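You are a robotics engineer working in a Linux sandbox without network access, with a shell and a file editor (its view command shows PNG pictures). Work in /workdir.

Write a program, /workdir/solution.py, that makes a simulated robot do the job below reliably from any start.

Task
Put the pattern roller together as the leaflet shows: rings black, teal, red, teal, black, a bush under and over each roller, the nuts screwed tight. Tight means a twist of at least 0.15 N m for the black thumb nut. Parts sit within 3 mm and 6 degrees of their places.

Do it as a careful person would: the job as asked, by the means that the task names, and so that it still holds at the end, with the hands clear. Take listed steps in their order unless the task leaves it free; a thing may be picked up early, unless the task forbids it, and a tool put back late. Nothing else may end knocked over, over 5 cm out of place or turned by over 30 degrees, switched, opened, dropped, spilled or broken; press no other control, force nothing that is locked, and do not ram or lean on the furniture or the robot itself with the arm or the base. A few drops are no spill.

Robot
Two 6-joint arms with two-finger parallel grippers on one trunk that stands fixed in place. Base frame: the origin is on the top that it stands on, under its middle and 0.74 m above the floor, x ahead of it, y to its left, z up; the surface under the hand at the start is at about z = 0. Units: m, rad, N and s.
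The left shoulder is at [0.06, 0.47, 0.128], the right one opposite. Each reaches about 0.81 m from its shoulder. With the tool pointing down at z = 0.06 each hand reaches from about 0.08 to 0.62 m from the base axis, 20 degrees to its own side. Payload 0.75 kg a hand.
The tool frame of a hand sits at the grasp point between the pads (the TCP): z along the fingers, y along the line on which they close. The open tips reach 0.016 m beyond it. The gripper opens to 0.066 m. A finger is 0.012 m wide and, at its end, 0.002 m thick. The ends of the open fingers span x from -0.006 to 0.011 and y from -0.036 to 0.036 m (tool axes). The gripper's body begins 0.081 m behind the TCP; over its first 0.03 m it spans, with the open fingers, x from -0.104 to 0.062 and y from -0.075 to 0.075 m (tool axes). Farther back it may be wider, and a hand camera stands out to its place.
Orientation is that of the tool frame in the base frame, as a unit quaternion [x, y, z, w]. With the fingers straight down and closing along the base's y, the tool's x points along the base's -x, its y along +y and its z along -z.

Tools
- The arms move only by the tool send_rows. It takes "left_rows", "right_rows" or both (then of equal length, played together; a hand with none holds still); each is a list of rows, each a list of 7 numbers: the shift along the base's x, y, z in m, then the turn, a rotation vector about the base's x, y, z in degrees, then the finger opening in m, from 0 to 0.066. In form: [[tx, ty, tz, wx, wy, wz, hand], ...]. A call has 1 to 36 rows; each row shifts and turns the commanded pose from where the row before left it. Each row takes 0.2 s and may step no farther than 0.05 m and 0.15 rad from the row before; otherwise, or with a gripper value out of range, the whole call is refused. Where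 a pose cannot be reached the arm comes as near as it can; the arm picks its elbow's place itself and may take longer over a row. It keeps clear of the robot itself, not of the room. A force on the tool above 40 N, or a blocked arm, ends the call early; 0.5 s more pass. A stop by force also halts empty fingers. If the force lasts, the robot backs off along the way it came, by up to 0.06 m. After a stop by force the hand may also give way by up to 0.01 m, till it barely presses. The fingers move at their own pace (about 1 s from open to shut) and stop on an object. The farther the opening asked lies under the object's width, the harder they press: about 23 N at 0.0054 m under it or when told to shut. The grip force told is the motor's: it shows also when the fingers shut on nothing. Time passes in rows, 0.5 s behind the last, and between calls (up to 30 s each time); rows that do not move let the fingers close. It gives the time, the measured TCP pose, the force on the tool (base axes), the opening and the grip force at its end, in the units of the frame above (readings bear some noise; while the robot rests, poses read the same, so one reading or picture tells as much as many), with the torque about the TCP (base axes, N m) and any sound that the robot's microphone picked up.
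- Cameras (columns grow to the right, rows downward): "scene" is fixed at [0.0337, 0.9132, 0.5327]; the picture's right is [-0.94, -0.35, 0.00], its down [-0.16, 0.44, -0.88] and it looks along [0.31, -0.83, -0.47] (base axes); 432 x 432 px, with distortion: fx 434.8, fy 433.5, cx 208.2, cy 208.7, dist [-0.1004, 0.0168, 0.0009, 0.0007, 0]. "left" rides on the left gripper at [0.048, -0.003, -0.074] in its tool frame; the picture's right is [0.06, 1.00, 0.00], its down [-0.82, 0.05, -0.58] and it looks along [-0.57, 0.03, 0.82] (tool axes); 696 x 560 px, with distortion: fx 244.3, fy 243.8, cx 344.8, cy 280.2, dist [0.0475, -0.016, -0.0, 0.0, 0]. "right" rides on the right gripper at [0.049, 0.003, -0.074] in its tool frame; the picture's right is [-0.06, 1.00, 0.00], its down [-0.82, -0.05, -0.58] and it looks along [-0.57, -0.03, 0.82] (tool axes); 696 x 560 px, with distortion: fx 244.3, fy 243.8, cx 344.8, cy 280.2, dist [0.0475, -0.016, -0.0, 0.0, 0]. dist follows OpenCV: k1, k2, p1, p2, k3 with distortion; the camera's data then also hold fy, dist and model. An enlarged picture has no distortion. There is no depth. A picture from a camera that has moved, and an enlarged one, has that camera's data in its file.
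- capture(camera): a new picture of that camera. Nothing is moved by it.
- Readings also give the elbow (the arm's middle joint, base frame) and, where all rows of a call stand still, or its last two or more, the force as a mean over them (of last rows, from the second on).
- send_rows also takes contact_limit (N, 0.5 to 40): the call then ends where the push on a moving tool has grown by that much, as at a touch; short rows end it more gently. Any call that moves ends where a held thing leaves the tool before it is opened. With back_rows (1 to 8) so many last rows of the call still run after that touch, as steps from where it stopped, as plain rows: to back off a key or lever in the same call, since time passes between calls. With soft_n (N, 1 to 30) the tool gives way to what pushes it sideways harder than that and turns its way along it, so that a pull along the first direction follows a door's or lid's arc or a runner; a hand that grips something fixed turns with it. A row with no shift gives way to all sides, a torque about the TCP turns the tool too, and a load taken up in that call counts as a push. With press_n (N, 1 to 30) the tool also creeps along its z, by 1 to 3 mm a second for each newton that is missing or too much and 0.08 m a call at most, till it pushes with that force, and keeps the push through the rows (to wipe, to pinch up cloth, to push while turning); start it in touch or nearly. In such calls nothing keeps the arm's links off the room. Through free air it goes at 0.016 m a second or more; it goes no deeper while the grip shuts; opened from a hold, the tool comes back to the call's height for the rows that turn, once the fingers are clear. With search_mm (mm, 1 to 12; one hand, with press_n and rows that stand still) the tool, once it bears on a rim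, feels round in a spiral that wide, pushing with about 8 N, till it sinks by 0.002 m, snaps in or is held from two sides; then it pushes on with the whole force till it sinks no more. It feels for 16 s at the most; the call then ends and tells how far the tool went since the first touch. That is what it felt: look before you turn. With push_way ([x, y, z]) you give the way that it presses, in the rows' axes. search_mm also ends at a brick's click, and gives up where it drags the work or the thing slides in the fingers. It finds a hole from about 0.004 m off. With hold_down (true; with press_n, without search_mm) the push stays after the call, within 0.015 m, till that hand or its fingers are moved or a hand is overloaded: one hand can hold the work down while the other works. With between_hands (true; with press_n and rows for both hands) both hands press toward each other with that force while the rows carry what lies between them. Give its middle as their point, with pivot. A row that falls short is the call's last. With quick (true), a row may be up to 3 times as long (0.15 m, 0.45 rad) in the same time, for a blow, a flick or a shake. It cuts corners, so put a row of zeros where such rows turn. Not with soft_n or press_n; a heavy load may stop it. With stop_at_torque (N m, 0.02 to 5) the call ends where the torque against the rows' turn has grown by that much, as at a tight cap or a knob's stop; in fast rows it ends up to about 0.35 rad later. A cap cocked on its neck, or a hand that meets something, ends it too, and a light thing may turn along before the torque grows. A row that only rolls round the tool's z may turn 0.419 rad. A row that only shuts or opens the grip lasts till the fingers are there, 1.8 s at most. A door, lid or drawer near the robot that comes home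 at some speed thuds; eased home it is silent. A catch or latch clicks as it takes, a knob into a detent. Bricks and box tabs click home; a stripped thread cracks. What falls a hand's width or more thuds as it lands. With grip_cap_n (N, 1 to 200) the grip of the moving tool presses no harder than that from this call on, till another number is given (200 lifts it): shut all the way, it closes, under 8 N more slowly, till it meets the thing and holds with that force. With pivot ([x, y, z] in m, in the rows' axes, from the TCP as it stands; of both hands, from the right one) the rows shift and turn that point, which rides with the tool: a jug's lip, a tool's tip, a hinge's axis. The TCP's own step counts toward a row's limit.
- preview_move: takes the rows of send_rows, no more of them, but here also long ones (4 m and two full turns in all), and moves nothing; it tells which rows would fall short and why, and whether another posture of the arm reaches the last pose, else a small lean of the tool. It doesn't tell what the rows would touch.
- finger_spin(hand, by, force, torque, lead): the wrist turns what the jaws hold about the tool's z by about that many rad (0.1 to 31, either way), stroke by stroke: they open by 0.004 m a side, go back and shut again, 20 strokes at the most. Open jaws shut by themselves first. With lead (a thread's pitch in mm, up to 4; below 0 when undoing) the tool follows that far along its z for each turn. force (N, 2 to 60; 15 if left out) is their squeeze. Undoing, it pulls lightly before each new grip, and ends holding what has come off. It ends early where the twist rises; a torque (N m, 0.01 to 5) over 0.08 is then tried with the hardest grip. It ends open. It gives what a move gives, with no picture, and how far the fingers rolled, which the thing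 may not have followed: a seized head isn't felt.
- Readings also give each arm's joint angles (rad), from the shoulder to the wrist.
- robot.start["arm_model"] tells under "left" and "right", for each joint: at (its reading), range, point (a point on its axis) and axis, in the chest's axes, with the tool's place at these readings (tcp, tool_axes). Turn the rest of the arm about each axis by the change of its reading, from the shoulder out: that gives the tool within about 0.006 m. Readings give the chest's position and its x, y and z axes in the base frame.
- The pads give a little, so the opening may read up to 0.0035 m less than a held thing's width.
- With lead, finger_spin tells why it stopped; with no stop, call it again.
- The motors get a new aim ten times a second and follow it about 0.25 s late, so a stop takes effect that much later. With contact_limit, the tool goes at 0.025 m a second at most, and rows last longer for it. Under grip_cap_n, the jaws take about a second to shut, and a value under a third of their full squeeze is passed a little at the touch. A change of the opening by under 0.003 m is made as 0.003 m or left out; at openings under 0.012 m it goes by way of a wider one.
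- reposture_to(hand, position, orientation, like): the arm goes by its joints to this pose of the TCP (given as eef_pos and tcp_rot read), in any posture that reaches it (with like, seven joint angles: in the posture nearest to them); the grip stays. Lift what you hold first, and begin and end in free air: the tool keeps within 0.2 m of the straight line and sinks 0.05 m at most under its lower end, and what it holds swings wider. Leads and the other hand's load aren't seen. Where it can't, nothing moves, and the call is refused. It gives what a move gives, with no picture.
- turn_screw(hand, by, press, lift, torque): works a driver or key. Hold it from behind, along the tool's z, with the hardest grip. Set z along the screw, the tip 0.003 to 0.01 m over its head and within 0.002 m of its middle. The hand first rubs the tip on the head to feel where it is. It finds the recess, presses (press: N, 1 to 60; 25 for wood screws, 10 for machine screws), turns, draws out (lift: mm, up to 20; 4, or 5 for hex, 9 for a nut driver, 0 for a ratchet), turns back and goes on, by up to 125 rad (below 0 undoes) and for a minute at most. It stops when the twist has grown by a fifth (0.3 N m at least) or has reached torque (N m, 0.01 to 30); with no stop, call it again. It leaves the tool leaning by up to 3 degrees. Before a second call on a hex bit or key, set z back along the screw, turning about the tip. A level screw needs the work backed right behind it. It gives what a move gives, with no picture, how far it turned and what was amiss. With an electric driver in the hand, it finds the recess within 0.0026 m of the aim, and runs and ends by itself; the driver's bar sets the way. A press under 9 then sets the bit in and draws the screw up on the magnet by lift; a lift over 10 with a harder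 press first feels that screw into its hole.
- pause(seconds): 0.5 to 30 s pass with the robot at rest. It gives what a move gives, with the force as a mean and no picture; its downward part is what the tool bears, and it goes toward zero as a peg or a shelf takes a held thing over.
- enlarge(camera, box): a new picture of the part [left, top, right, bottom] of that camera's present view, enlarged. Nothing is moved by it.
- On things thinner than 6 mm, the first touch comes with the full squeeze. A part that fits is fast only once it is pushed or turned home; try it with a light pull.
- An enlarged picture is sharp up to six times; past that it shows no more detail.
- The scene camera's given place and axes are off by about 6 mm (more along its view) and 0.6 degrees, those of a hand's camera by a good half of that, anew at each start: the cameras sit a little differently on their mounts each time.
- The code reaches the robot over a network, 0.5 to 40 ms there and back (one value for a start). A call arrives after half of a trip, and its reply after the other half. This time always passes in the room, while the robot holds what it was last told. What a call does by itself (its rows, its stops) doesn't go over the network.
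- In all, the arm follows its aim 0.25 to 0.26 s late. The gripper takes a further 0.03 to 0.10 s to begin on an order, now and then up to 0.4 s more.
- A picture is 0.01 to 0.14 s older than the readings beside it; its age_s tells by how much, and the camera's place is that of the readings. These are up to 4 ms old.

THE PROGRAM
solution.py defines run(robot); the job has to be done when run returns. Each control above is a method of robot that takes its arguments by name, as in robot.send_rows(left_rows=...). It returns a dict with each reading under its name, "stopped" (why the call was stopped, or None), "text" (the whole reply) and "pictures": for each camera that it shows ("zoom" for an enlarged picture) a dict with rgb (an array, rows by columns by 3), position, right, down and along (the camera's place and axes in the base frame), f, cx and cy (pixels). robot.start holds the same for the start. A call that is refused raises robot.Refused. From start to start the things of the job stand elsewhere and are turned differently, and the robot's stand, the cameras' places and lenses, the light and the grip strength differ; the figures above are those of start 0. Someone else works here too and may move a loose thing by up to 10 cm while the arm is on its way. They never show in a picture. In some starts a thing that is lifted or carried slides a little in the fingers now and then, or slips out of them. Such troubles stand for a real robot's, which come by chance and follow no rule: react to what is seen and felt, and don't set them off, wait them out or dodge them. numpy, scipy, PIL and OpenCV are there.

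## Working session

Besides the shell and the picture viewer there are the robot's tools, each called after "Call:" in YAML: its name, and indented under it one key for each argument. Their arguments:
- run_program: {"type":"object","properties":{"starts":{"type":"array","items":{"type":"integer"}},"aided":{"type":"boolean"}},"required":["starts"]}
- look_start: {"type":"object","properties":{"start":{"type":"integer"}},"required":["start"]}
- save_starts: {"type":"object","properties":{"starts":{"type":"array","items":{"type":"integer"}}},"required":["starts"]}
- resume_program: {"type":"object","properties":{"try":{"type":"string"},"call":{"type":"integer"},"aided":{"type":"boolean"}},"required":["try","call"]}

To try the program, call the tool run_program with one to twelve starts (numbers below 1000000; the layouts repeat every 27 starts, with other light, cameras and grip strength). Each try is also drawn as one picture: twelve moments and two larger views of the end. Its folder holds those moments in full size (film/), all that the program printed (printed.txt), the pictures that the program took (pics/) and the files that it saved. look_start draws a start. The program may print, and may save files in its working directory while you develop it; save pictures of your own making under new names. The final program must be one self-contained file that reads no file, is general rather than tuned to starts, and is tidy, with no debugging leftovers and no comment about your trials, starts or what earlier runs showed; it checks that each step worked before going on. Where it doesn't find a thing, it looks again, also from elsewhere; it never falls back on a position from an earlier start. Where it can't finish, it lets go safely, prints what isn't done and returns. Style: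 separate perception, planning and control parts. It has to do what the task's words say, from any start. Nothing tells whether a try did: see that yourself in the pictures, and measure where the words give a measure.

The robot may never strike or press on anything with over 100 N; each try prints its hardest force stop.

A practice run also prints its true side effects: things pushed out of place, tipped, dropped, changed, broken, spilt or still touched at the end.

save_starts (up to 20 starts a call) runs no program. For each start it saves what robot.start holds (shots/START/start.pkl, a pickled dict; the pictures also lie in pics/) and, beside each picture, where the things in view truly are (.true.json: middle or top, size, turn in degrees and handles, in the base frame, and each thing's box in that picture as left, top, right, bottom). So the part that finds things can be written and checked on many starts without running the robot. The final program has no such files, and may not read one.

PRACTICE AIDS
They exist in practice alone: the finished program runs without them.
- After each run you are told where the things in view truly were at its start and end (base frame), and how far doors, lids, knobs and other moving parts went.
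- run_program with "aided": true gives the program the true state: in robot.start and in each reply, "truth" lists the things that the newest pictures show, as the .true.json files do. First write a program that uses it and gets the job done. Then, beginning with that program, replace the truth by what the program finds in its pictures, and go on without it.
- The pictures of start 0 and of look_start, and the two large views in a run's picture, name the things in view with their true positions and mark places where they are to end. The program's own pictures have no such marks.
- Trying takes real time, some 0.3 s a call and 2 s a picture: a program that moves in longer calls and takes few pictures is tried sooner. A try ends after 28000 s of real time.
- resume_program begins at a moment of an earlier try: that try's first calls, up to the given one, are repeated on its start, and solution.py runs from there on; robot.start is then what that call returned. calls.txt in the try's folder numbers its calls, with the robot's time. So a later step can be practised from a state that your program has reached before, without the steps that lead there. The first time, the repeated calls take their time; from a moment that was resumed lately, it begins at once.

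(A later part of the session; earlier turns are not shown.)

```bash
cd /workdir && cat src/35_parts.py
```

```text
# ======================================================================================
# Perception: where the parts are
# ======================================================================================

# The board's hue, and those of the parts beside it
WOOD_HUE = (0.12, -0.19)
HUES = {DARK: (-0.07, 0.14), WHITE: (-0.06, 0.1), TEAL: (-0.84, 0.07), RED: (0.72, 0), YELLOW: (0.09, -0.49), BLUE: (-0.41, 0.56)}
PAD = np.array([3, 0, 11]) * MM


class Part:
    """A part as last seen. Its merit tells how well the pictures bore it out; tried lists the tool poses of failed grips."""

    def __init__(self, shape, T, merit=1.0):
        self.shape, self.T, self.merit, self.failures, self.tried = shape, T, merit, 0, []
        self.felt_on = False

    @property
    def place(self):
        return self.T[:3, 3]

    @property
    def solids(self):
        return [Placed(solid, self.T) for solid in self.shape.hull]

    @property
    def points(self):
        return apply(self.T, self.shape.corners[::5])


def tilt_of(shape, T):
    """How far a part is from standing the right way up."""
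    tilt = angle(T[:3, 2], EZ)
    return min(tilt, math.pi - tilt) if shape.reversible else tilt


def ground(X):
    """The height of the board or the table under these points."""
    return np.where((np.abs(X[..., :2] - BOARD.centre[:2]) < BOARD.half[:2]).all(-1), BOARD_TOP, 0.0)


def resting(shape, place, R):
    """The pose of a part that rests at this place in this attitude."""
    corners = shape.corners @ R.T
    return pose((*place[:2], (ground(corners + place) - corners[:, 2]).max()), R)


def leaning(bearing, tilt):
    return about_z(bearing) @ about_y(tilt * DEG)


def attitudes(shape, place, count):
    """The ways in which a part may rest at a place, with so many bearings for those that have one."""
    bearings = np.linspace(0, 2 * math.pi, count, endpoint=False)
    if shape is HANDLE:
        poses = (turn(17 * DEG * EX), about_y(math.pi / 2))
        return ([about_z(k * 20 * DEG) @ R for k in range(18) for R in poses]
                + [about_z(k * math.pi / 2) for k in range(4) if HANDLE_PEG.distance(place * (1, 1, 0.5)) < 0.02])
    if shape is PLATE:
        return [about_z(k * 15 * DEG) for k in range(12)]
    found = [np.eye(3)]
    beyond = np.abs(place[:2] - BOARD.centre[:2]) - BOARD.half[:2]
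    if abs(beyond.max()) < shape.width / 2:
        outward = np.sign(place[:2] - BOARD.centre[:2]) * (beyond == beyond.max())
        found.append(leaning(math.atan2(outward[1], outward[0]), 25 if shape.width > 0.04 else 50))
    found += [leaning(bearing / 2, 90) for bearing in bearings[::2]] if shape.reversible else [
        leaning(bearing, tilt) for bearing in bearings for tilt in (90, 142)]
    return found


def blobs(view, cue, size, fewest=40):
    """Pixels at the middle of patches that have about this width and height and stand out in a colour."""
    level = view.log @ np.float32(cue)
    least, most = 0.45 * min(size[0] * size[1], size[0] ** 2), 1.5 * size[0] * math.hypot(*size)
    found = []
    for threshold in np.arange(*np.percentile(level[view.free > 0], (2, 99.99)), 0.07):
        _, _, stats, middles = cv2.connectedComponentsWithStats((level > threshold).astype(np.uint8) & view.free, connectivity=4)
        middles, stats = middles[1:][stats[1:, 4] > fewest], stats[1:][stats[1:, 4] > fewest]
        if len(stats):
            X = view.on_level(middles, BOARD_TOP + min(size[1] / 2, 0.04))
            depth = (X - view.eye) @ view.T[:3, 2]
            scale = depth / view.focal[0] * np.sqrt(depth / np.linalg.norm(X - view.eye, axis=1))
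            area, length = stats[:, 4] * scale ** 2, stats[:, 2:4].max(1) * scale
            fits = (least < area) & (area < most) & (length < 1.7 * math.hypot(*size)) & (WORK_AREA.distance(X) < 0)
            for uv, pixels in zip(middles[fits], stats[fits, 4]):
                same = next((group for group in found if norm(group[-1] - uv) < 0.25 * math.sqrt(pixels)), None)
                found.append([uv]) if same is None else same.append(uv)
    return [np.median(group, axis=0) for group in found if len(group) > 1]


def candidates(view, shape):
    """Pixels that may show a part's middle. Of a bush on a burnt-out board, only the bore shows."""
    found = blobs(view, shape.cue, (shape.width, 0.146 if shape is PLATE else shape.height))
    board = board_colour(view)
    if shape.pale and board is not None and board.max() > BURNT:
        bores = blobs(view, DARK, (2 * shape.bore, 1.5 * shape.bore), 10)
        found += [view.project(view.on_level(uv, BOARD_TOP + shape.height) - shape.height / 2 * EZ) for uv in bores]
    return found


def board_colour(view):
    spots = [(x, y, 1) for x in np.linspace(-0.9, 0.9, 11) for y in np.linspace(-0.95, 0.95, 27)]
    uv = view.project(BOARD.centre + BOARD.half * spots)
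    uv = uv[view.shows(uv)]
    return np.median(view.sample(uv[None])[0], axis=0) if len(uv) > 4 else None


def hue(colour):
    """Log red and log blue over log green."""
    return colour[[0, 2]] - colour[1]


def has_hue(view, uv, shape):
    """Whether the patch round a pixel could have a part's hue."""
    board = board_colour(view)
    if board is None:
        return True
    reference, doubt = (WOOD_HUE, 0.22) if board.max() > BURNT else (hue(board), 0.12)
    radius = 0.33 * shape.width / view.pixel_size(view.on_level(uv, BOARD_TOP))
    seen = hue(np.median(view.sample(uv + revolved([(radius, 0)], 12)[None, :, :2])[0], axis=0)) - reference
    return norm(seen - HUES[shape.cue]) < min(norm(seen - other) for other in HUES.values()) + doubt


def reaches_within(view, place, doubt):
    """Search widths in pixels for a part that may be this far off."""
    blur = doubt / view.pixel_size(place)
    return [r for r in (40, 24, 13, 7) if r < 1.4 * blur] + [4, 3]


def fit_rims(views, shape, T, prior, reaches, screens=(), pivot=None):
    """Like fit_shape. Close up, one rim may be taken for another, so the part is also tried nearer and farther."""
    first = fit_shape(views, shape, T, prior, reaches, screens, pivot=pivot)
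    if views[0].pixel_size(T[:3, 3]) > 0.5 * MM or first.score < 0.2:
        return first
    hub = first.T[:3, 3] if pivot is None else apply(first.T @ inverse(T), pivot)
    sight = np.r_[hub - views[0].eye, 0, 0, 0]
    easiest = np.linalg.solve(first.information + prior, sight)
    easiest *= (sight @ sight) / (sight @ easiest)
    starts = [T] + [nudged(first.T, share * easiest, hub) for share in (-0.045, -0.022, 0.022, 0.045)]
    fits = [first] + [fit_shape(views, shape, start, prior, [5, 3], screens, T, pivot) for start in starts]
    return max(fits, key=lambda fit: fit.score - 8 * norm(fit.T[:3, 3] - T[:3, 3]))


def fit_part(views, shape, T, doubt, screens, rise=None, tip=0.15):
    """Refines the pose of a part that may be off by doubt sideways, by rise in height and by tip in attitude."""
    prior = spread((doubt, doubt, rise or doubt), (tip, tip, 0.15))
    return fit_rims(views, shape, T, prior, reaches_within(views[0], T[:3, 3], doubt), screens)


def worth(fit):
    return fit.score * min(1.0, fit.count / 16)


def merit_of(fit):
    """Like worth, but low where the support is all on one side, as it is at a straight edge."""
    return (0.65 * fit.score + 0.45 * fit.weakest) * min(1.0, fit.count / 16)


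def is_at_rest(shape, T, slack=5 * MM):
    """Whether a part in this pose would be borne by the table or the board, and clear of the leaflet."""
    corners = apply(T, shape.corners)
    room = min(floor.distance(corners).min() for floor in FLOORS)
    borne = corners[:, 2].min() < slack + 2 * MM or BOARD.distance(corners.mean(0) * (1, 1, 0)) < 3 * MM
    return borne and -slack < room < (18 * MM if shape is PLATE else slack + 2 * MM) and LEAFLET.distance(corners).min() > -2 * slack


def above_ground(shape, T, eye):
    """A pose moved up its sight line as far as the part seemed sunk into the board or the table."""
    sunk = max(0.0, -min(floor.distance(apply(T, shape.corners)).min() for floor in FLOORS))
    return shifted(T, sunk * (eye - T[:3, 3]) / (eye - T[:3, 3])[2])


def placings(view, shape, uv, count):
    """The poses in which a resting part would have its middle at a pixel."""
    for R in attitudes(shape, view.on_level(uv, BOARD_TOP + shape.height / 2), count):
        for level in (BOARD_TOP, 0.0, PLATE_STORE[2] - PLATE.height / 2)[:2 + (shape is PLATE)]:
            T = pose(view.on_level(uv, level - (shape.corners @ R.T)[:, 2].min()), R)
            if is_at_rest(shape, T, 8 * MM) and (level <= BOARD_TOP or norm(T[:3, 3] - PLATE_STORE) < 0.04):
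                yield T


def fit_any_attitude(view, shape, uv, screens, count, doubt):
    """The best fits of a resting part whose middle shows at a pixel."""
    prior = spread((doubt, doubt, 2 * MM), 0.15)
    rough = [(T, fit_shape([view], shape, T, prior, reaches_within(view, T[:3, 3], doubt)[:2], screens)) for T in placings(view, shape, uv, count)]
    rough.sort(key=lambda pair: -worth(pair[1]))
    fits = [fit_shape([view], shape, fit.T, prior, [5, 3], screens, T) for T, fit in rough[:8]]
    return sorted((fit for fit in fits if is_at_rest(shape, fit.T)), key=lambda fit: -worth(fit))


def likeliest_poses(views, shape, guesses, screens):
    """Fits of a resting part to the last view, from these guesses and from any attitude, scored by all the views."""
    *earlier, view = views
    fits = [fit_part([view], shape, T, 2 * MM if earlier else 4 * MM, screens) for T in guesses]
    if shape not in (HANDLE, PLATE):
        fits += fit_any_attitude(view, shape, view.project(fits[0].T[:3, 3]), screens, 12, 6 * MM)[:4]
    scored = []
    for fit in fits:
        if is_at_rest(shape, fit.T):
            scores = [fit.score] + [fit_part([other], shape, fit.T, 2 * MM, screens, tip=0.04).score for other in earlier]
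            scored.append(fit._replace(score=float(np.mean(scores))))
    return sorted(scored, key=lambda fit: -worth(fit))


def fit_held(view, shape, held):
    """Refines the pose of a held part in the tool frame."""
    local = copy.copy(view)
    local.T, local.trust_cues = view.hand.model.mount, shape is not BUSH
    if shape in RINGS:
        shape = Squeezed(shape, held[1, :3], np.clip((1 - view.opening / shape.width) / 2, 0, 0.05))
    prior = spread((2 * MM, 0.7 * MM, 2 * MM), (0.06, 0.12, 0.06))
    return fit_rims([local], shape, held, prior, reaches_within(local, held[:3, 3], 4 * MM), pivot=PAD)


def nut_offset(view, foot, stud, nuts):
    """How far the foot of a held nut is beside its stud, by the side plate and the nuts that are on it already."""
    bare = [y for y in (END_ROD, MIDDLE_ROD, POST) if y != stud and all(abs(place[1] - y) > 0.01 for place in nuts)]
    tip = np.array([0, stud, TIP])
    fits = [fit_shape([view], CageTop(nuts, bare), pose(foot - tip - 0.7 * MM * EZ), spread(3 * MM, 0.01), reaches, view.screens, pivot=foot)
            for reaches in ([13, 7, 4, 3], [5, 4, 3])]
    score, offset = max(((fit.score, norm((foot - apply(fit.T, tip))[:2])) for fit in fits), key=lambda pair: pair[0] - 15 * pair[1])
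    note("offset", round(score, 2), offset / MM, [(round(fit.score, 2), (foot - apply(fit.T, tip)) / MM) for fit in fits])
    return offset if score > 0.3 else math.inf


class Scene:
    """The map of the parts: the loose ones, and those that are on the cage."""

    TRUSTED, BEYOND_DOUBT = 0.44, 0.5

    def __init__(self):
        self.loose, self.mounted = [], []

    def solids(self, without=None):
        return FIXTURES + POSTS + [solid for part in self.loose + self.mounted if part is not without for solid in part.solids]

    def screens(self, view=None, without=None, bench=True):
        """What may hide a thing from a camera."""
        parts = [part for part in self.loose + self.mounted if part is not without and part.merit > 0]
        fixed = [LEAFLET, *((JIG, *POSTS) if bench else ())]
        return [*fixed, *(solid for part in parts for solid in part.solids), *(view.screens if view else ())]

    def trusted(self, shape):
        return sorted((part for part in self.loose if part.shape is shape and part.merit >= self.TRUSTED), key=lambda part: -part.merit)

    def lacking(self, shape, held=()):
        return KIT[shape] - len(self.trusted(shape)) - sum(part.shape is shape for part in [*self.mounted, *held])

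    def review(self, view):
        """Stops trusting the parts that a view should show well and doesn't."""
        for part in self.loose:
            if part.merit > 0 and norm(part.place - view.eye) < 0.3 and view.shows(view.project(part.points), 10).mean() > 0.9:
                screens = self.screens(view, part)
                if hidden(view.eye, part.points, screens).mean() < 0.1:
                    if fit_part([view], part.shape, part.T, 5 * MM, screens).score < 0.3:
                        part.merit = 0.0

    def discover(self, shape, views, others=(), held=()):
        """Adds the parts of a shape that are lacking, or may have been moved, where they show in these views and the others."""
        found = []
        for view in views:
            screens = self.screens(view)
            for uv in candidates(view, shape):
                place = view.on_level(uv, BOARD_TOP + min(shape.height / 2, 0.02))
                known = any(part.merit > 0.7 and norm(view.project(part.place) - uv) * view.pixel_size(place) < shape.width / 2 for part in found)
                if not known and norm(place - view.eye) < 0.5 and not hidden(view.eye, place[None], screens)[0] and has_hue(view, uv, shape):
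                    fits = fit_any_attitude(view, shape, uv, screens, 4, 9 * MM if shape in (FOAM, HANDLE, PLATE) else 4 * MM)
                    readings = [self.confirm(Part(shape, fit.T), view, [*views, *others]) for fit in fits[:4] if merit_of(fit) > 0.36]
                    found += sorted(readings, key=lambda part: part.merit)[-1:]
        for part in sorted(found, key=lambda part: -part.merit):
            moved = part.merit >= self.BEYOND_DOUBT and any(norm(part.place - other.place) < 0.125 for other in self.trusted(shape))
            if (moved or (part.merit >= self.TRUSTED and self.lacking(shape, held) > 0)) and not any(
                    solid.distance(part.place) < 0.2 * shape.width for solid in self.screens(views[0]) + FIXTURES * (shape in (NUT, BUSH))):
                self.loose.append(part)

    def confirm(self, part, source, views):
        """Fits a part to the view that it was found in and the nearest others that should show it, and sets its merit."""
        views = [view for view in views if view is not source and norm(part.place - view.eye) < 0.5
                 and view.shows(view.project(part.points)).mean() > 0.8 and hidden(view.eye, part.points, self.screens(view)).mean() < 0.3]
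        views = [source] + sorted(views, key=lambda view: view.pixel_size(part.place))[:3]
        fit = fit_part(views, part.shape, part.T, 5 * MM, self.screens(), 3 * MM, 0.1)
        part.T, part.merit = fit.T, merit_of(fit) * is_at_rest(part.shape, fit.T, 8 * MM) * (1.0 if len(views) > 1 else 0.8)
        return part

    def tidy(self, held=()):
        """Forgets the lost parts of the kinds that are all found again."""
        self.loose = [part for part in self.loose if part.merit > 0 or self.lacking(part.shape, held) > 0]
```

```bash
cd /workdir && cat src/45_grasp.py
```

```text
# ======================================================================================
# Planning: how to hold a part, take it and put it down
# ======================================================================================

# held: the part's pose in the tool frame; width: between the pads
Hold = namedtuple("Hold", "held width cost")
# poses: the part's equivalent poses there, each with a cost; the rest are heights above them:
# hover to begin from, and entered, the highest at which it may be let go
Seat = namedtuple("Seat", "poses hover entered stud screwed")
# back: how far off the hand begins its approach
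Pick = namedtuple("Pick", "cost hold symmetry opening back")
# pose: the part's pose at the seat; release: how far above that it is let go
Put = namedtuple("Put", "cost pose release")

BEARINGS = [about_z(k * 15 * DEG) for k in range(24)]
UPSIDE_DOWN = about_y(math.pi)
LET_GO = 9 * MM
# Tilts in degrees at which a part may be put on the board, each with a cost
UPRIGHT, LYING = [(0, 0.0), (20, 0.7), (-20, 0.7)], [(90, 0.0), (-90, 0.0)]


def symmetries(shape):
    """The turns that leave a part as it is."""
    turns = [np.eye(3)] if shape is HANDLE else BEARINGS[::12] if shape is PLATE else BEARINGS
    return turns + [UPSIDE_DOWN @ R for R in turns if shape.reversible]


def hold_at(anchor, R, width, cost, pad=PAD):
    """The hold with the pads' middle at a point of the part, and the tool's axes R in the part's frame."""
    return Hold(inverse(pose(anchor - R @ pad, R)), width, cost)


def holds(shape):
    if shape is HANDLE:
        return [hold_at(0.043 * EZ, tool_axes(yaw, pitch * DEG), 23.3 * MM, abs(pitch - 15) / 100 + 0.4 * (pitch > 45))
                for yaw, pitch in itertools.product((0, math.pi), range(-100, 101, 10))]
    if shape is PLATE:
        return [hold_at(along * EY, tool_axes(math.pi / 2, pitch * DEG), shape.width, abs(pitch - 15) / 100 + 20 * abs(along))
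                for along, pitch in itertools.product((0, -0.012, 0.012), range(-45, 51, 5))]
    found = []
    for pitch in np.arange(-150, 151, 10) * DEG if shape is NUT else np.arange(-60, 71, 10) * DEG:
        lowest = (5 * math.cos(pitch) + 5.5 * abs(math.sin(pitch)) + 1.5) * MM - shape.height / 2
        level = max(lowest, shape.height / 2 - 10 * MM - 0.1 * shape.height)
        if shape is NUT:
            level = lowest if abs(pitch) < 1 else -5 * MM
        found.append(hold_at(level * EZ, tool_axes(0, pitch), shape.width, 0.5 * abs(pitch - 5 * DEG)))
    if shape is NUT:
        endwise = [about_z((pitch - 90) * DEG) @ turn(math.pi / 2 * EX) @ tool_axes(yaw) for pitch in (-15, 0, 15) for yaw in (0, math.pi)]
        found += [hold_at(np.zeros(3), R, shape.height, 3.0) for R in endwise]
    return found


SPINNING_HOLD = hold_at(-3 * MM * EZ, DOWN, NUT.width, 0.0, PAD * (0, 1, 1))


def stud_seat(shape, stud, bottom):
    """The seat of a part whose underside ends at this level round a stud; the side plate's is round the middle one."""
    place = (0, stud, bottom + shape.height / 2)
    turns = [R for R in symmetries(shape) if R[2, 2] > 0 or shape is HANDLE]
    return Seat([(pose(place, R), 0.0) for R in turns], TIP + 6 * MM - bottom, max(2.5 * MM, SHOULDER - 14 * MM - bottom), stud, shape is NUT)


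def board_seat(shape, spot, tilts):
    poses = [(resting(shape, spot, R @ about_y(tilt * DEG)), cost) for tilt, cost in tilts for R in BEARINGS]
    return Seat(poses, 25 * MM, 2.5 * MM, None, False)


def strain(model, postures):
    return 3 * max(0.0, 0.22 - min(map(model.ease, postures)))


def plan_put(model, solids, hold, seat, now=None, slack=-0.04):
    """The best way to bring a part so held to its seat, or None."""
    space, to_tool, options = Space(model, solids, min(WIDE_OPEN, hold.width + LET_GO)), inverse(hold.held), []
    rises = np.r_[seat.hover + 8 * MM, seat.hover, np.linspace(seat.entered, 0, 1 + math.ceil(seat.entered / 0.015))]
    for P, cost in seat.poses:
        T, postures = P @ to_tool, []
        for rise in rises if T[2, 2] < 0.2 else ():
            q = model.solve(shifted(T, rise * EZ), slack)
            if q is None or (postures and np.abs(q - postures[-1]).max() > 0.8):
                break
            postures.append(q)
        if len(postures) > 2:
            cost += strain(model, postures[:3]) + (0 if now is None else 0.2 * stride(now, postures[0]))
            options.append((cost + (0.4 * abs(postures[0][5] + 2.6) if seat.screwed and now is not None else 0), P, postures))
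    best = None
    for cost, P, postures in sorted(options, key=lambda option: option[0]):
        if best and cost >= best.cost:
            break
        room = space.room(postures, floors=False)
        needed = np.where(rises[:len(room)] > seat.entered, 6 * MM, np.where(rises[:len(room)] < seat.entered, 5 * MM, 0.5 * MM))
        needed[-1] = 0.5 * MM if len(room) == len(rises) and room[-2] > 3.2 * MM else needed[-1]
        clear = int(np.cumprod((room > needed) & (space.headroom(postures) > 0.5 * MM)).sum())
        if clear > 2:
            put = Put(cost + 8 * rises[clear - 1] + 40 * max(0.0, 12 * MM - room[:2].min()), P, rises[clear - 1])
            best = put if best is None or put.cost < best.cost else best
    return best


def lift_of(part):
    """How far a part has to be lifted straight up."""
    return 55 * MM if part.shape is HANDLE and tilt_of(HANDLE, part.T) < 8 * DEG else 18 * MM


def plan_pick(model, solids, part, hold, now, least_room=1.5 * MM):
    """The best way to take a part with this hold, or None. The solids include the part."""
    to_tool, options = inverse(hold.held), []
    for S in symmetries(part.shape):
        T = part.T @ pose(R=S) @ to_tool
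        postures = [model.solve(shifted(T, way), -0.02) for way in (0, lift_of(part) * EZ, -0.04 * T[:3, 2])] if T[2, 2] < -0.3 else [None]
        if all(q is not None and np.abs(q - postures[0]).max() < 0.8 for q in postures):
            repeat = sum(max(0.0, 0.5 - 0.7 * norm(gap(T, tried)[3:])) for tried in part.tried)
            options.append((strain(model, postures) + 0.1 * stride(now, postures[0]) + 0.3 * abs(T[2, 1]) + repeat, S, T, postures[0]))
    best = None
    for play in (13 * MM, 8 * MM) if options else ():
        space = Space(model, solids, min(WIDE_OPEN, hold.width + play))
        grasps = [option[3] for option in options]
        rooms, headrooms = space.room(grasps, floors=False), space.headroom(grasps)
        for (cost, S, T, _), room, headroom in sorted(zip(options, rooms, headrooms), key=lambda row: row[0][0] - 150 * min(row[1], 6 * MM)):
            cost += 150 * (6 * MM - min(room, 6 * MM))
            if room < least_room or headroom < 0.5 * MM or (best and cost >= best.cost):
                continue
            backs = np.arange(1, 11) * 7.5 * MM
            way = list(itertools.takewhile(lambda q: q is not None, (model.solve(shifted(T, -back * T[:3, 2])) for back in backs)))
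            along = space.room(way, floors=False)
            free = np.flatnonzero((along > 10 * MM) & (backs[:len(way)] > 20 * MM))
            if len(free) and along[:free[0] + 1].min() > least_room:
                cost += 150 * max(0.0, min(room, 6 * MM) - along[:free[0] + 1].min())
                pick = Pick(cost, hold, pose(R=S), space.opening, backs[free[0]])
                best = pick if best is None or pick.cost < best.cost else best
    return best


def plan_transfer(model, scene, others, part, seat, now, choice=None):
    """The best pick after which this arm can bring the part to its seat, with the cost of both; or None."""
    with_part, without = scene.solids() + others, scene.solids(part) + others
    best = None
    for hold in sorted(choice or holds(part.shape), key=lambda hold: hold.cost):
        if best and hold.cost >= best.cost:
            break
        pick = plan_pick(model, with_part, part, hold, now)
        put = plan_put(model, without, hold, seat) if pick and not (best and pick.cost + hold.cost >= best.cost) else None
        if put and (best is None or pick.cost + hold.cost + put.cost < best.cost):
            best = pick._replace(cost=pick.cost + hold.cost + put.cost)
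    return best


def free_spots(scene, part, models):
    """Places on the board with room for a part and the fingers, those first that all these arms reach with ease."""
    spots = np.array([(x, y, 0.03) for x in np.arange(-0.12, 0.16, 0.02) for y in np.arange(-0.4, 0.37, 0.02)])
    room = np.min([solid.distance(spots) for solid in scene.solids(part)], axis=0) - part.shape.width / 2
    tall = np.min([solid.distance(spots + 0.1 * EZ) for solid in scene.solids(part)], axis=0)
    stretch = np.max([np.linalg.norm((spots - apply(model.base, model.chain.shoulder))[:, :2], axis=1) for model in models], axis=0)
    cost = 10 * np.abs(stretch - 0.45) + 20 * np.maximum(0, 0.05 - room) + 15 * np.maximum(0, 0.11 - tall)
    found = []
    for k in np.argsort(cost):
        if room[k] > 22 * MM and len(found) < 8 and all(norm(spots[k] - spot) > 0.035 for spot in found):
            found.append(spots[k])
    return found


def inspection_posture(space, T, points, load, lens):
    """A posture near the tool pose T from which the camera sees these points beside the held part."""
    camera_side = unit((T[:3, :3] @ space.model.mount[:3, 3]) * (1, 1, 0))
    options = []
    for back, aside, up in itertools.product((-0.12, -0.08, -0.04, *np.arange(-0.01, 0.09, 0.01)), (0, 0.02, -0.02, 0.035, -0.035),
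                                             (-0.07, -0.035, 0.006, 0.018, 0.03, 0.045)):
        there = shifted(T, up * EZ - back * camera_side + aside * cross(EZ, camera_side))
        lens.T = there @ space.model.mount
        covered = max(Placed(solid, there).blocks(lens.eye, points, 5 * MM).mean() for solid in load)
        options.append((math.hypot(back, 1.2 * aside, up) + 0.3 * max(covered, 1 - lens.shows(lens.project(points), 50).mean()), there))
    for _, there in sorted(options, key=lambda option: option[0]):
        q = space.model.solve(there, 0.02)
        if q is not None and space.room([q])[0] > 8 * MM:
            return q
    raise Trouble("there is no room to look past the held part")
```

```bash
cd /workdir && for r in 183 185; do echo "=== $r"; head -12 runs/035_start$r/out.txt; awk '/step 14/{f=1} f' runs/035_start$r/out.txt | cut -c1-220 | head -50; done
```

```text
=== 183
   foam roller (152,-209,65 t0 m0.77)
   red ring (-53,176,30 t1 m0.73)
   teal ring (-149,313,22 t32 m0.71) (-97,29,21 t2 m0.71)
   side plate (126,-0,27 t4 m0.83)
   handle (-65,-257,72 t2 m0.83)
   black ring (72,158,21 t2 m0.73) (111,370,21 t2 m0.72)
   white bush (73,275,18 t3 m0.72) (-37,395,19 t2 m0.71) (182,327,20 t3 m0.68) (67,7,18 t3 m0.67)
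   thumb nut (19,-246,25 t3 m0.92) (-5,-292,25 t3 m0.86) (199,-278,13 t51 m0.72)
 118 p22 examine teal ring [(0.9, 0), (0.9, 0), (0.05, 82), (0.05, 83), (0.04, 84)] [-96.4  30.6  22.3]
 118 p22 restage left (0, 0.0) True [-120.   -40.    22.5] 0.12 [ 0.  0. -1.]
 126 p23 before 0.82 352 [-0.3  0.6  0.2] [0.4 0.5 0. ]
 128 p23 settled 0 0.66 0.084
 995 p148 step 14 call 669 cpu 93
1005 p150 examine thumb nut [(0.57, 1), (0.45, 136), (0.44, 92), (0.44, 147), (0.35, 43)] [ 198.2 -278.8   14.4]
1010 p152 examine thumb nut [(0.58, 1), (0.57, 1), (0.46, 94), (0.44, 74), (0.43, 95)] [ 197.1 -278.2   12.8]
1010 p152 plan right 0.51 [ 0.  0. -1.] 0.037 0.022
1019 p153 before 0.18 109 [-0.4  0.4  0.6] [ 0.1  0.1 -0.3]
thumb nut, square post: the thumb nut isn't where it was
1021 p155 examine thumb nut [(0.36, 144), (0.36, 125), (0.35, 9), (0.35, 132), (0.33, 77)] [ 196.  -278.7   10.3]
1026 p157 examine thumb nut [(0.43, 1), (0.43, 98), (0.4, 3), (0.39, 118), (0.36, 132)] [ 198.  -280.2   13.1]
1030 p159 examine thumb nut [(0.47, 1), (0.47, 1), (0.46, 1), (0.4, 88), (0.36, 79)] [ 196.5 -279.4   12.6]
thumb nut, square post: the thumb nut isn't where it was
1042 p162 examine thumb nut [(0.58, 1), (0.43, 90), (0.42, 137), (0.41, 84)] [ 198.1 -278.9   14.2]
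1047 p164 examine thumb nut [(0.58, 1), (0.57, 1), (0.43, 96), (0.42, 76), (0.39, 55)] [ 196.9 -278.2   12.5]
1047 p164 plan right 0.53 [ 0.  0. -1.] 0.037 0.022
1056 p165 before 0.23 109 [-0.5  0.9  0.3] [-0.1  0.3  2.3]
thumb nut, square post: the thumb nut isn't where it was
1058 p167 examine thumb nut [(0.38, 144), (0.34, 132), (0.34, 124), (0.33, 134), (0.32, 8)] [ 195.9 -279.1   10. ]
1062 p169 examine thumb nut [(0.45, 1), (0.44, 98), (0.4, 121), (0.39, 117), (0.36, 132)] [ 197.9 -280.3   12.5]
1066 p171 examine thumb nut [(0.47, 1), (0.47, 1), (0.44, 52), (0.42, 94), (0.4, 89)] [ 196.5 -279.4   12.5]
thumb nut, square post: the thumb nut isn't where it was
1079 p174 examine thumb nut [(0.44, 89), (0.41, 135), (0.39, 90), (0.39, 141), (0.23, 44)] [ 197.5 -276.9   14.1]
1083 p176 examine thumb nut [(0.59, 1), (0.44, 75), (0.43, 94), (0.39, 52), (0.38, 139)] [ 197.  -278.4   12.1]
1083 p176 plan right 0.53 [ 0.  0. -1.] 0.037 0.022
1092 p177 before 0.22 109 [-0.7  0.6  0.1] [-0.1  0.   2.9]
thumb nut, square post: the thumb nut isn't where it was
1094 p179 examine thumb nut [(0.36, 140), (0.36, 75), (0.35, 77), (0.34, 136), (0.31, 5)] [ 195.9 -279.2    9.6]
1099 p181 examine thumb nut [(0.44, 1), (0.37, 85), (0.35, 132), (0.33, 71), (0.31, 77)] [ 197.8 -280.6   12.7]
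1103 p183 examine thumb nut [(0.47, 1), (0.47, 1), (0.41, 92), (0.35, 77), (0.34, 86)] [ 197.4 -279.    11.5]
thumb nut, square post: the thumb nut isn't where it was
1116 p186 examine thumb nut [(0.45, 89), (0.41, 84), (0.4, 137), (0.4, 91), (0.25, 48)] [ 197.7 -276.8   13.7]
1120 p188 examine thumb nut [(0.57, 1), (0.45, 75), (0.41, 52), (0.4, 80), (0.38, 140)] [ 196.8 -278.5   12.2]
1120 p188 plan right 0.54 [ 0.  0. -1.] 0.037 0.022
1129 p189 before 0.20 109 [-0.5  0.4  0.4] [0.5 0.6 0.9]
thumb nut, square post: the thumb nut isn't where it was
1131 p191 examine thumb nut [(0.35, 6), (0.35, 148), (0.34, 124), (0.34, 74), (0.33, 132)] [ 198.7 -279.2   16.6]
1135 p193 examine thumb nut [(0.45, 1), (0.44, 98), (0.4, 117), (0.4, 95), (0.36, 129)] [ 198.1 -280.6   12.5]
1140 p195 examine thumb nut [(0.47, 1), (0.46, 2), (0.4, 90), (0.4, 105), (0.4, 94)] [ 196.7 -279.2   12.1]
thumb nut, square post: the thumb nut isn't where it was
1152 p198 examine thumb nut [(0.46, 88), (0.42, 89), (0.42, 143), (0.4, 142), (0.29, 49)] [ 197.5 -277.2   14.4]
1157 p200 examine thumb nut [(0.59, 1), (0.44, 52), (0.44, 95), (0.4, 77), (0.39, 94)] [ 197.1 -278.4   12.2]
1157 p200 plan right 0.54 [ 0.  0. -1.] 0.037 0.022
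1166 p201 before 0.24 107 [-1.5  0.6 -0.2] [-0.4 -0.1  5.2]
thumb nut, square post: the thumb nut isn't where it was
1168 p203 examine thumb nut [(0.38, 145), (0.36, 76), (0.35, 132), (0.35, 7), (0.35, 126)] [ 196.  -279.1    9.8]
1173 p205 examine thumb nut [(0.46, 1), (0.39, 124), (0.38, 130), (0.33, 134), (0.33, 86)] [ 198.  -280.5   12.3]
1177 p207 examine thumb nut [(0.47, 1), (0.47, 1), (0.4, 93), (0.39, 115), (0.37, 73)] [ 196.8 -279.6   12.2]
thumb nut, square post: the thumb nut isn't where it was
1190 p210 examine thumb nut [(0.47, 87), (0.42, 125), (0.4, 90), (0.39, 136), (0.26, 45)] [ 197.5 -277.3   15. ]
1195 p212 examine thumb nut [(0.52, 2), (0.43, 92), (0.42, 94), (0.42, 119), (0.37, 98)] [ 197.2 -278.4   12. ]
1199 p214 examine thumb nut [(0.58, 1), (0.58, 1), (0.48, 98), (0.45, 59), (0.39, 91)] [ 196.9 -279.5   12.4]
1199 p214 plan right 0.53 [ 0.  0. -1.] 0.037 0.022
=== 185
   foam roller (6,-206,64 t0 m0.67)
   red ring (-143,194,33 t0 m0.78)
   teal ring (-65,171,21 t1 m0.79) (-78,34,21 t1 m0.72)
   side plate (126,-0,28 t4 m0.83)
   handle (-65,-257,72 t1 m0.73)
   black ring (66,261,20 t1 m0.76) (51,157,21 t1 m0.71)
   white bush (-1,338,19 t1 m0.73) (66,362,19 t0 m0.70) (164,385,20 t2 m0.70) (70,11,18 t2 m0.69)
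   thumb nut (37,-282,24 t7 m0.89) (101,-418,24 t2 m0.84)
 128 p21 examine teal ring [(0.85, 0), (0.85, 0), (0.16, 83), (0.07, 89), (0.04, 89)] [-77.2  34.4  22.8]
 128 p21 restage left (0, 0.0) True [-120.   -40.    22.5] 0.12 [ 0.  0. -1.]
 138 p22 before 0.86 352 [-1.6  1.  -0.2] [ 0.   0.1 -0. ]
 143 p22 settled 2 0.82 1.03
1162 p150 step 14 call 788 cpu 92
1169 p152 examine thumb nut [(0.4, 87), (0.38, 87), (0.36, 92), (0.31, 140), (0.23, 147)] [  15.4 -490.2   12.6]
1173 p154 examine thumb nut [(0.44, 91), (0.32, 81), (0.32, 81), (0.29, 142), (0.28, 123)] [   7.1 -490.    11.4]
1181 p156 examine thumb nut [(0.46, 86), (0.45, 91), (0.36, 80), (0.35, 82), (0.28, 3)] [   6.8 -489.1    9.2]
thumb nut, square post: the thumb nut isn't where it was
thumb nut, square post: no thumb nut was found
thumb nut, square post: no thumb nut was found
thumb nut, square post: no thumb nut was found
thumb nut, square post: no thumb nut was found
thumb nut, square post: no thumb nut was found
thumb nut, square post: no thumb nut was found
1525 p236 examine thumb nut [(0.64, 93), (0.64, 92), (0.64, 92), (0.36, 88), (0.33, 118)] [   6.6 -489.6   12.1]
1530 p238 examine thumb nut [(0.52, 89), (0.52, 90), (0.52, 90), (0.52, 89), (0.35, 148)] [   6.5 -489.    12.7]
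thumb nut, square post: the thumb nut isn't where it was
thumb nut, square post: no thumb nut was found
thumb nut, square post: no thumb nut was found
thumb nut, square post: no thumb nut was found
thumb nut, square post: no thumb nut was found
Traceback (most recent call last):
  File "/workdir/dev/lab.py", line 68, in run
    try: f(job)
         ~^^^^^
  File "solution.py", line 5, in main
    try: job.clear_round_cage(); job.do(STEPS); job.go_over_nuts()
                                 ~~~~~~^^^^^^^
  File "/workdir/src/60_job.py", line 579, in do
    self.do_step(*step)
    ~~~~~~~~~~~~^^^^^^^
  File "/workdir/dev/lab.py", line 54, in _do_step
    return _ds(s,*step)
  File "/workdir/src/60_job.py", line 556, in do_step
    self.persist(f"{shape.name}, {STUD_NAMES[stud]}", lambda: self.mount(seat, shape, count))
    ~~~~~~~~~~~~^^^^^^^^^^^^^^^^^^^^^^^^^^^^^^^^^^^^^^^^^^^^^^^^^^^^^^^^^^^^^^^^^^^^^^^^^^^^^
  File "/workdir/src/60_job.py", line 536, in persist
    raise Trouble(f"one step kept failing ({task})")
lab.Trouble: one step kept failing (thumb nut, square post)
1750 p287 end cpu 148
```

```bash
cd /workdir && cat src/20_fit.py
```

```text
# ======================================================================================
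# Perception: fitting a shape's edges to a picture
# ======================================================================================

# A cue weighs the log colours so that the sum is higher inside an edge than outside it.
ANY = (0, 0, 0)
LIGHT, DARK = (0.3, 0.4, 0.3), (-0.3, -0.4, -0.3)
BLUE, TEAL, RED, YELLOW, WHITE = (-1, 0, 1), (-1, 1, 0), (1, -1, 0), (0.7, 0.7, -1.4), (-0.2, 0, 1.2)
NEARLY_BURNT, BURNT = np.log([240, 262])


def edge_rows(X, along, outward, cue):
    """Edge samples as rows of point, direction, way out of the shape, and cue."""
    n = len(X)
    return np.hstack([X] + [np.broadcast_to(np.asarray(v, float), (n, 3)) for v in (along, outward, cue)])


def line(a, b, outward, cue, step):
    a, b = np.asarray(a, float), np.asarray(b, float)
    n = max(2, int(norm(b - a) / step))
    return edge_rows(a + np.outer((np.arange(n) + 0.5) / n, b - a), unit(b - a), outward, cue)


def arc(centre, radius, cue, step, start=0.0, sweep=2 * math.pi):
    n = max(int(2.5 * sweep), int(radius * sweep / step), 1)
    a = start + (np.arange(n) + 0.5) / n * sweep
    out = np.c_[np.cos(a), np.sin(a), 0 * a]
    return edge_rows(centre + radius * out, np.c_[-out[:, 1], out[:, 0], 0 * a], out, cue)


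def facing(eye, x, y, radius):
    """Bearing of the eye from an upright cylinder, and half the angle of wall that it sees."""
    d = math.hypot(eye[0] - x, eye[1] - y)
    return math.atan2(eye[1] - y, eye[0] - x), math.acos(min(1.0, radius / max(d, 1e-9)))


def limbs(eye, radius, z0, z1, cue, step, x=0.0, y=0.0):
    """The two outlines of an upright cylinder's wall."""
    bearing, half = facing(eye, x, y, radius)
    rows = [np.zeros((0, 12))]
    for side in (-1, 1) if half > 0.05 else ():
        out = np.array([math.cos(bearing + side * half), math.sin(bearing + side * half), 0])
        foot = np.array([x, y, 0]) + radius * out
        rows.append(line(foot + z0 * EZ, foot + z1 * EZ, out, cue, step))
    return np.vstack(rows)


def box_edges(eye, box, cue, step, crease=ANY):
    """The outline of a box, and the creases between the faces that the eye sees."""
    rows = [np.zeros((0, 12))]
    for i in range(3):
        j, k = (i + 1) % 3, (i + 2) % 3
        for sj, sk in itertools.product((-1, 1), repeat=2):
            seen = [s * (eye[m] - box.centre[m]) > box.half[m] for m, s in ((j, sj), (k, sk))]
            if not any(seen) or (all(seen) and crease is None):
                continue
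            out = np.zeros(3)
            out[[j, k]] = sj, sk
            middle, reach = box.centre + out * box.half, np.eye(3)[i] * box.half
            rows.append(line(middle - reach, middle + reach, out, crease if all(seen) else cue, step))
    return np.vstack(rows)


def revolved(profile, count=36):
    """Points on the circles (radius, z) of a body of revolution."""
    a = np.linspace(0, 2 * math.pi, count, endpoint=False)
    return np.vstack([np.c_[radius * np.cos(a), radius * np.sin(a), z + 0 * a] for radius, z in profile])


def silhouette(eye, points, cue, step):
    """The outline of the convex hull of points."""
    seen = (points - eye) @ swing(EZ, points.mean(0) - eye)
    flat = seen[:, :2] / np.maximum(seen[:, 2:], 1e-3) * seen[:, 2].mean()
    order = cv2.convexHull(np.float32(flat / MM), returnPoints=False)[:, 0]
    order = np.r_[order, order[0]]
    length = np.r_[0, np.cumsum(np.linalg.norm(np.diff(flat[order], axis=0), axis=1))]
    at = np.linspace(0, length[-1], max(16, int(length[-1] / step)), endpoint=False)
    X = np.stack([np.interp(at, length, column) for column in points[order].T], 1)
    along = unit(np.roll(X, -1, 0) - np.roll(X, 1, 0))
    outward = unit(np.cross(along, X - eye))
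    return edge_rows(X, along, outward * np.sign(((X - X.mean(0)) * outward).sum(1, keepdims=True)), cue)


def outside(rows, outline):
    """The edge samples that show outside a silhouette."""
    return rows[(rows[:, :3] @ outline[:, 6:9].T - (outline[:, :3] * outline[:, 6:9]).sum(1)).max(1) > 0]


def square(half, z, cue, step):
    corners = [(half * x, half * y, z) for x, y in ((-1, -1), (1, -1), (1, 1), (-1, 1))]
    return np.vstack([line(corners[i - 1], corners[i], out, cue, step) for i, out in enumerate((-EX, -EY, EX, EY))])


def stadium(half_length, radius, z, cue, step):
    """Outline of a plate with round ends that lies along y."""
    rows = [line((s * radius, -half_length, z), (s * radius, half_length, z), s * EX, cue, step) for s in (-1, 1)]
    rows += [arc(np.array([0, s * half_length, z]), radius, cue, step, (1 - s) * math.pi / 2, math.pi) for s in (-1, 1)]
    return np.vstack(rows)


def in_the_way(eye, points, solids):
    """The solids that may stand between the eye and these points."""
    if not len(solids) or not len(points):
        return []
    middle = points.mean(0)
    ray, hubs = middle - eye, np.array([solid.centre for solid in solids]) - eye
    along = np.clip(hubs @ ray / (ray @ ray), 0, 1)
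    apart = np.linalg.norm(hubs - along[:, None] * ray, axis=1) - np.linalg.norm(points - middle, axis=1).max()
    return [solid for solid, distance in zip(solids, apart) if distance < solid.reach + 3 * MM]


def hidden(eye, points, solids):
    """Which of these points the solids hide from the eye."""
    found = np.zeros(len(points), bool)
    for solid in in_the_way(eye, points, solids):
        found |= solid.blocks(eye, points, 2 * MM)
    return found


class View:
    """A picture with its lens and its camera's pose (x right, y down, z ahead)."""

    def __init__(self, picture, T=None):
        self.rgb = np.ascontiguousarray(picture["rgb"][..., :3])
        self.focal = np.array([picture["f"], picture.get("fy", picture["f"])], float)
        self.middle = np.array([picture["cx"], picture["cy"]], float)
        self.bend = np.array(picture.get("dist", (0, 0))[:2], float)
        self.size = np.array(self.rgb.shape[1::-1])
        axes = np.c_[picture["right"], picture["down"], picture["along"]]
        self.told = pose(picture["position"], Rotation.from_matrix(axes).as_matrix())
        self.T = self.told if T is None else T
        self.log = np.log(cv2.GaussianBlur(self.rgb.astype(np.float32), (0, 0), 0.8) + 14)
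        self.free, self.screens, self.trust_cues = np.ones(self.rgb.shape[:2], np.uint8), [], True

    @property
    def eye(self):
        return self.T[:3, 3]

    def project(self, X):
        v = (X - self.eye) @ self.T[:3, :3]
        x = v[..., :2] / np.maximum(v[..., 2:], 1e-4)
        r2 = np.minimum((x * x).sum(-1, keepdims=True), 4.0)
        return x * (1 + self.bend[0] * r2 + self.bend[1] * r2 * r2) * self.focal + self.middle

    def ray(self, uv):
        x = bent = (np.asarray(uv, float) - self.middle) / self.focal
        for _ in range(5):
            r2 = (x * x).sum(-1, keepdims=True)
            x = bent / (1 + self.bend[0] * r2 + self.bend[1] * r2 * r2)
        return unit(np.concatenate([x, np.ones_like(x[..., :1])], -1)) @ self.T[:3, :3].T

    def on_level(self, uv, z):
        d = self.ray(uv)
        return self.eye + d * (z - self.eye[2]) / np.minimum(d[..., 2:], -1e-3)

    def pixel_size(self, X):
        return max(float((X - self.eye) @ self.T[:3, 2]), 0.02) / self.focal[0]

    def shows(self, uv, margin=3):
        """Which pixels lie in the picture and aren't covered by the hand."""
        inside = ((uv >= margin) & (uv < self.size - margin)).all(-1)
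        at = np.clip(uv, 0, self.size - 1).astype(int)
        return inside & (self.free[at[..., 1], at[..., 0]] > 0)

    def sample(self, uv):
        uv = uv.astype(np.float32)
        return cv2.remap(self.log, uv[..., 0], uv[..., 1], cv2.INTER_LINEAR, borderMode=cv2.BORDER_REPLICATE)


class Sighting:
    """A shape's visible edge samples in one view, each with the likeliest picture edges near it."""

    def __init__(self, view, shape, T, reach, screens):
        eye = apply(inverse(T), view.eye)
        rows = shape.edges(eye, shape.spacing * view.pixel_size(T[:3, 3]))
        X = apply(T, rows[:, :3])
        uv = view.project(X)
        keep = view.shows(uv)
        rows, X, uv = rows[keep], X[keep], uv[keep]
        keep = np.ones(len(X), bool)
        for solid in shape.solids:
            keep &= ~solid.blocks(eye, rows[:, :3], -0.25 * MM)
        short = X + unit(view.eye - X) * 3 * MM
        for solid in in_the_way(view.eye, X, screens):
            keep &= ~solid.blocks(view.eye, short, 0.7 * MM)
        rows, X, uv = rows[keep], X[keep], uv[keep]
        along = unit(view.project(X + 1e-4 * rows[:, 3:6] @ T[:3, :3].T) - uv)
        normal = np.c_[along[:, 1], -along[:, 0]]
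        outward = view.project(X + 1e-4 * rows[:, 6:9] @ T[:3, :3].T) - uv
        normal *= np.where((normal * outward).sum(1) < 0, -1, 1)[:, None]
        self.view, self.points, self.uv, self.normal = view, rows[:, :3], uv, normal
        if len(X):
            self.offset, self.strength = self.search(along, rows[:, 9:] * view.trust_cues, reach, shape.contrast)
            either_side = view.sample(uv[:, None] + np.array([[-2], [2]]) * normal[:, None])
            self.washed_out = shape.pale & (either_side.min((1, 2)) > NEARLY_BURNT)

    def search(self, along, cue, reach, contrast):
        steps = np.arange(-reach - 2, reach + 3.0)
        track = self.uv[:, None] + steps[:, None] * self.normal[:, None]
        colour = sum(self.view.sample(track + t * along[:, None]) for t in (-1.5, 0, 1.5)) / 3
        drop = colour[:, :-2] - colour[:, 2:]
        slope = np.where(cue.any(1)[:, None], np.einsum("nmc,nc->nm", drop, cue), 0.6 * np.linalg.norm(drop, axis=2))
        before, at, after = slope[:, :-2], slope[:, 1:-1], slope[:, 2:]
        peak = (at >= before) & (at > after) & (at > 0.25 * contrast) & self.view.shows(track[:, 2:-2], 1)
        strength = np.where(peak, at * at / (at * at + contrast * contrast), 0)
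        strength *= np.sqrt(np.maximum(at, 0) / np.maximum(np.where(peak, at, 0).max(1, keepdims=True), 1e-6)).clip(0, 1)
        offset = steps[2:-2] + 0.5 * (before - after) / np.minimum(before - 2 * at + after, -1e-6)
        best = np.argsort(-strength * (1 - 0.3 * (steps[2:-2] / reach) ** 2), axis=1)[:, :3]
        return np.take_along_axis(np.where(peak, offset, 0), best, 1), np.take_along_axis(strength, best, 1)

    def match(self, T, tolerance):
        """How far each sample is from its picture edge with the shape at T, and the weight of that."""
        moved = ((self.view.project(apply(T, self.points)) - self.uv) * self.normal).sum(1)
        miss = self.offset - moved[:, None]
        weight = self.strength / (1 + (miss / tolerance) ** 2) ** 2
        best = weight.argmax(1)[:, None]
        return np.take_along_axis(miss, best, 1)[:, 0], np.take_along_axis(weight, best, 1)[:, 0]

    def slopes(self, T, pivot):
        X = apply(T, self.points)
        uv = self.view.project(X)
        by_shift = np.stack([((self.view.project(X + 1e-5 * e) - uv) * self.normal).sum(1) for e in np.eye(3)], 1) * 1e5
        return np.hstack([by_shift, np.cross(X - pivot, by_shift)])


# score: mean support of the visible edge samples; weakest: that on the worst side; information: about the pivot, without the prior
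Fit = namedtuple("Fit", "T score weakest count information")
COMPASS = revolved([(1, 0)], 8)[:, :2]


def fit_shape(views, shape, T, prior, reaches, screens=(), expected=None, pivot=None):
    """Refines a shape's pose, searching for its edges ever closer (reaches, in pixels)."""
    expected = T if expected is None else expected
    anchor = np.zeros(3) if pivot is None else apply(inverse(expected), pivot)
    information, sightings = np.zeros((6, 6)), []
    for reach in reaches:
        sightings = [s for s in (Sighting(v, shape, T, int(reach), screens) for v in views) if len(s.points)]
        if sum(len(s.points) for s in sightings) < 8:
            return Fit(T, 0.0, 0.0, 0, np.zeros((6, 6)))
        slopes = np.vstack([s.slopes(T, apply(T, anchor)) for s in sightings])
        for tolerance in np.maximum(reach * np.array([0.8, 0.55, 0.4, 0.3]), 1.0):
            miss, weight = np.hstack([s.match(T, tolerance) for s in sightings])
            weighted = slopes.T * weight / tolerance ** 2
            information = weighted @ slopes
            pull = np.r_[apply(expected, anchor) - apply(T, anchor), gap(T, expected)[3:]]
            T = nudged(T, np.linalg.solve(information + prior, weighted @ miss + prior @ pull), apply(T, anchor))
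    support, weakest, count = 0.0, 0.0, 0
    for sighting in sightings:
        weight = sighting.match(T, 2.0)[1]
        telling = (weight > 0.5) | ~sighting.washed_out
        weight, sides = weight[telling], np.maximum(sighting.normal[telling] @ COMPASS.T, 0) ** 3
        weakest += len(weight) * ((weight @ sides + 0.2) / (sides.sum(0) + 1)).min()
        support, count = support + float(weight.sum()), count + len(weight)
    return Fit(T, support / max(count, 1), weakest / max(count, 1), count, information)
```

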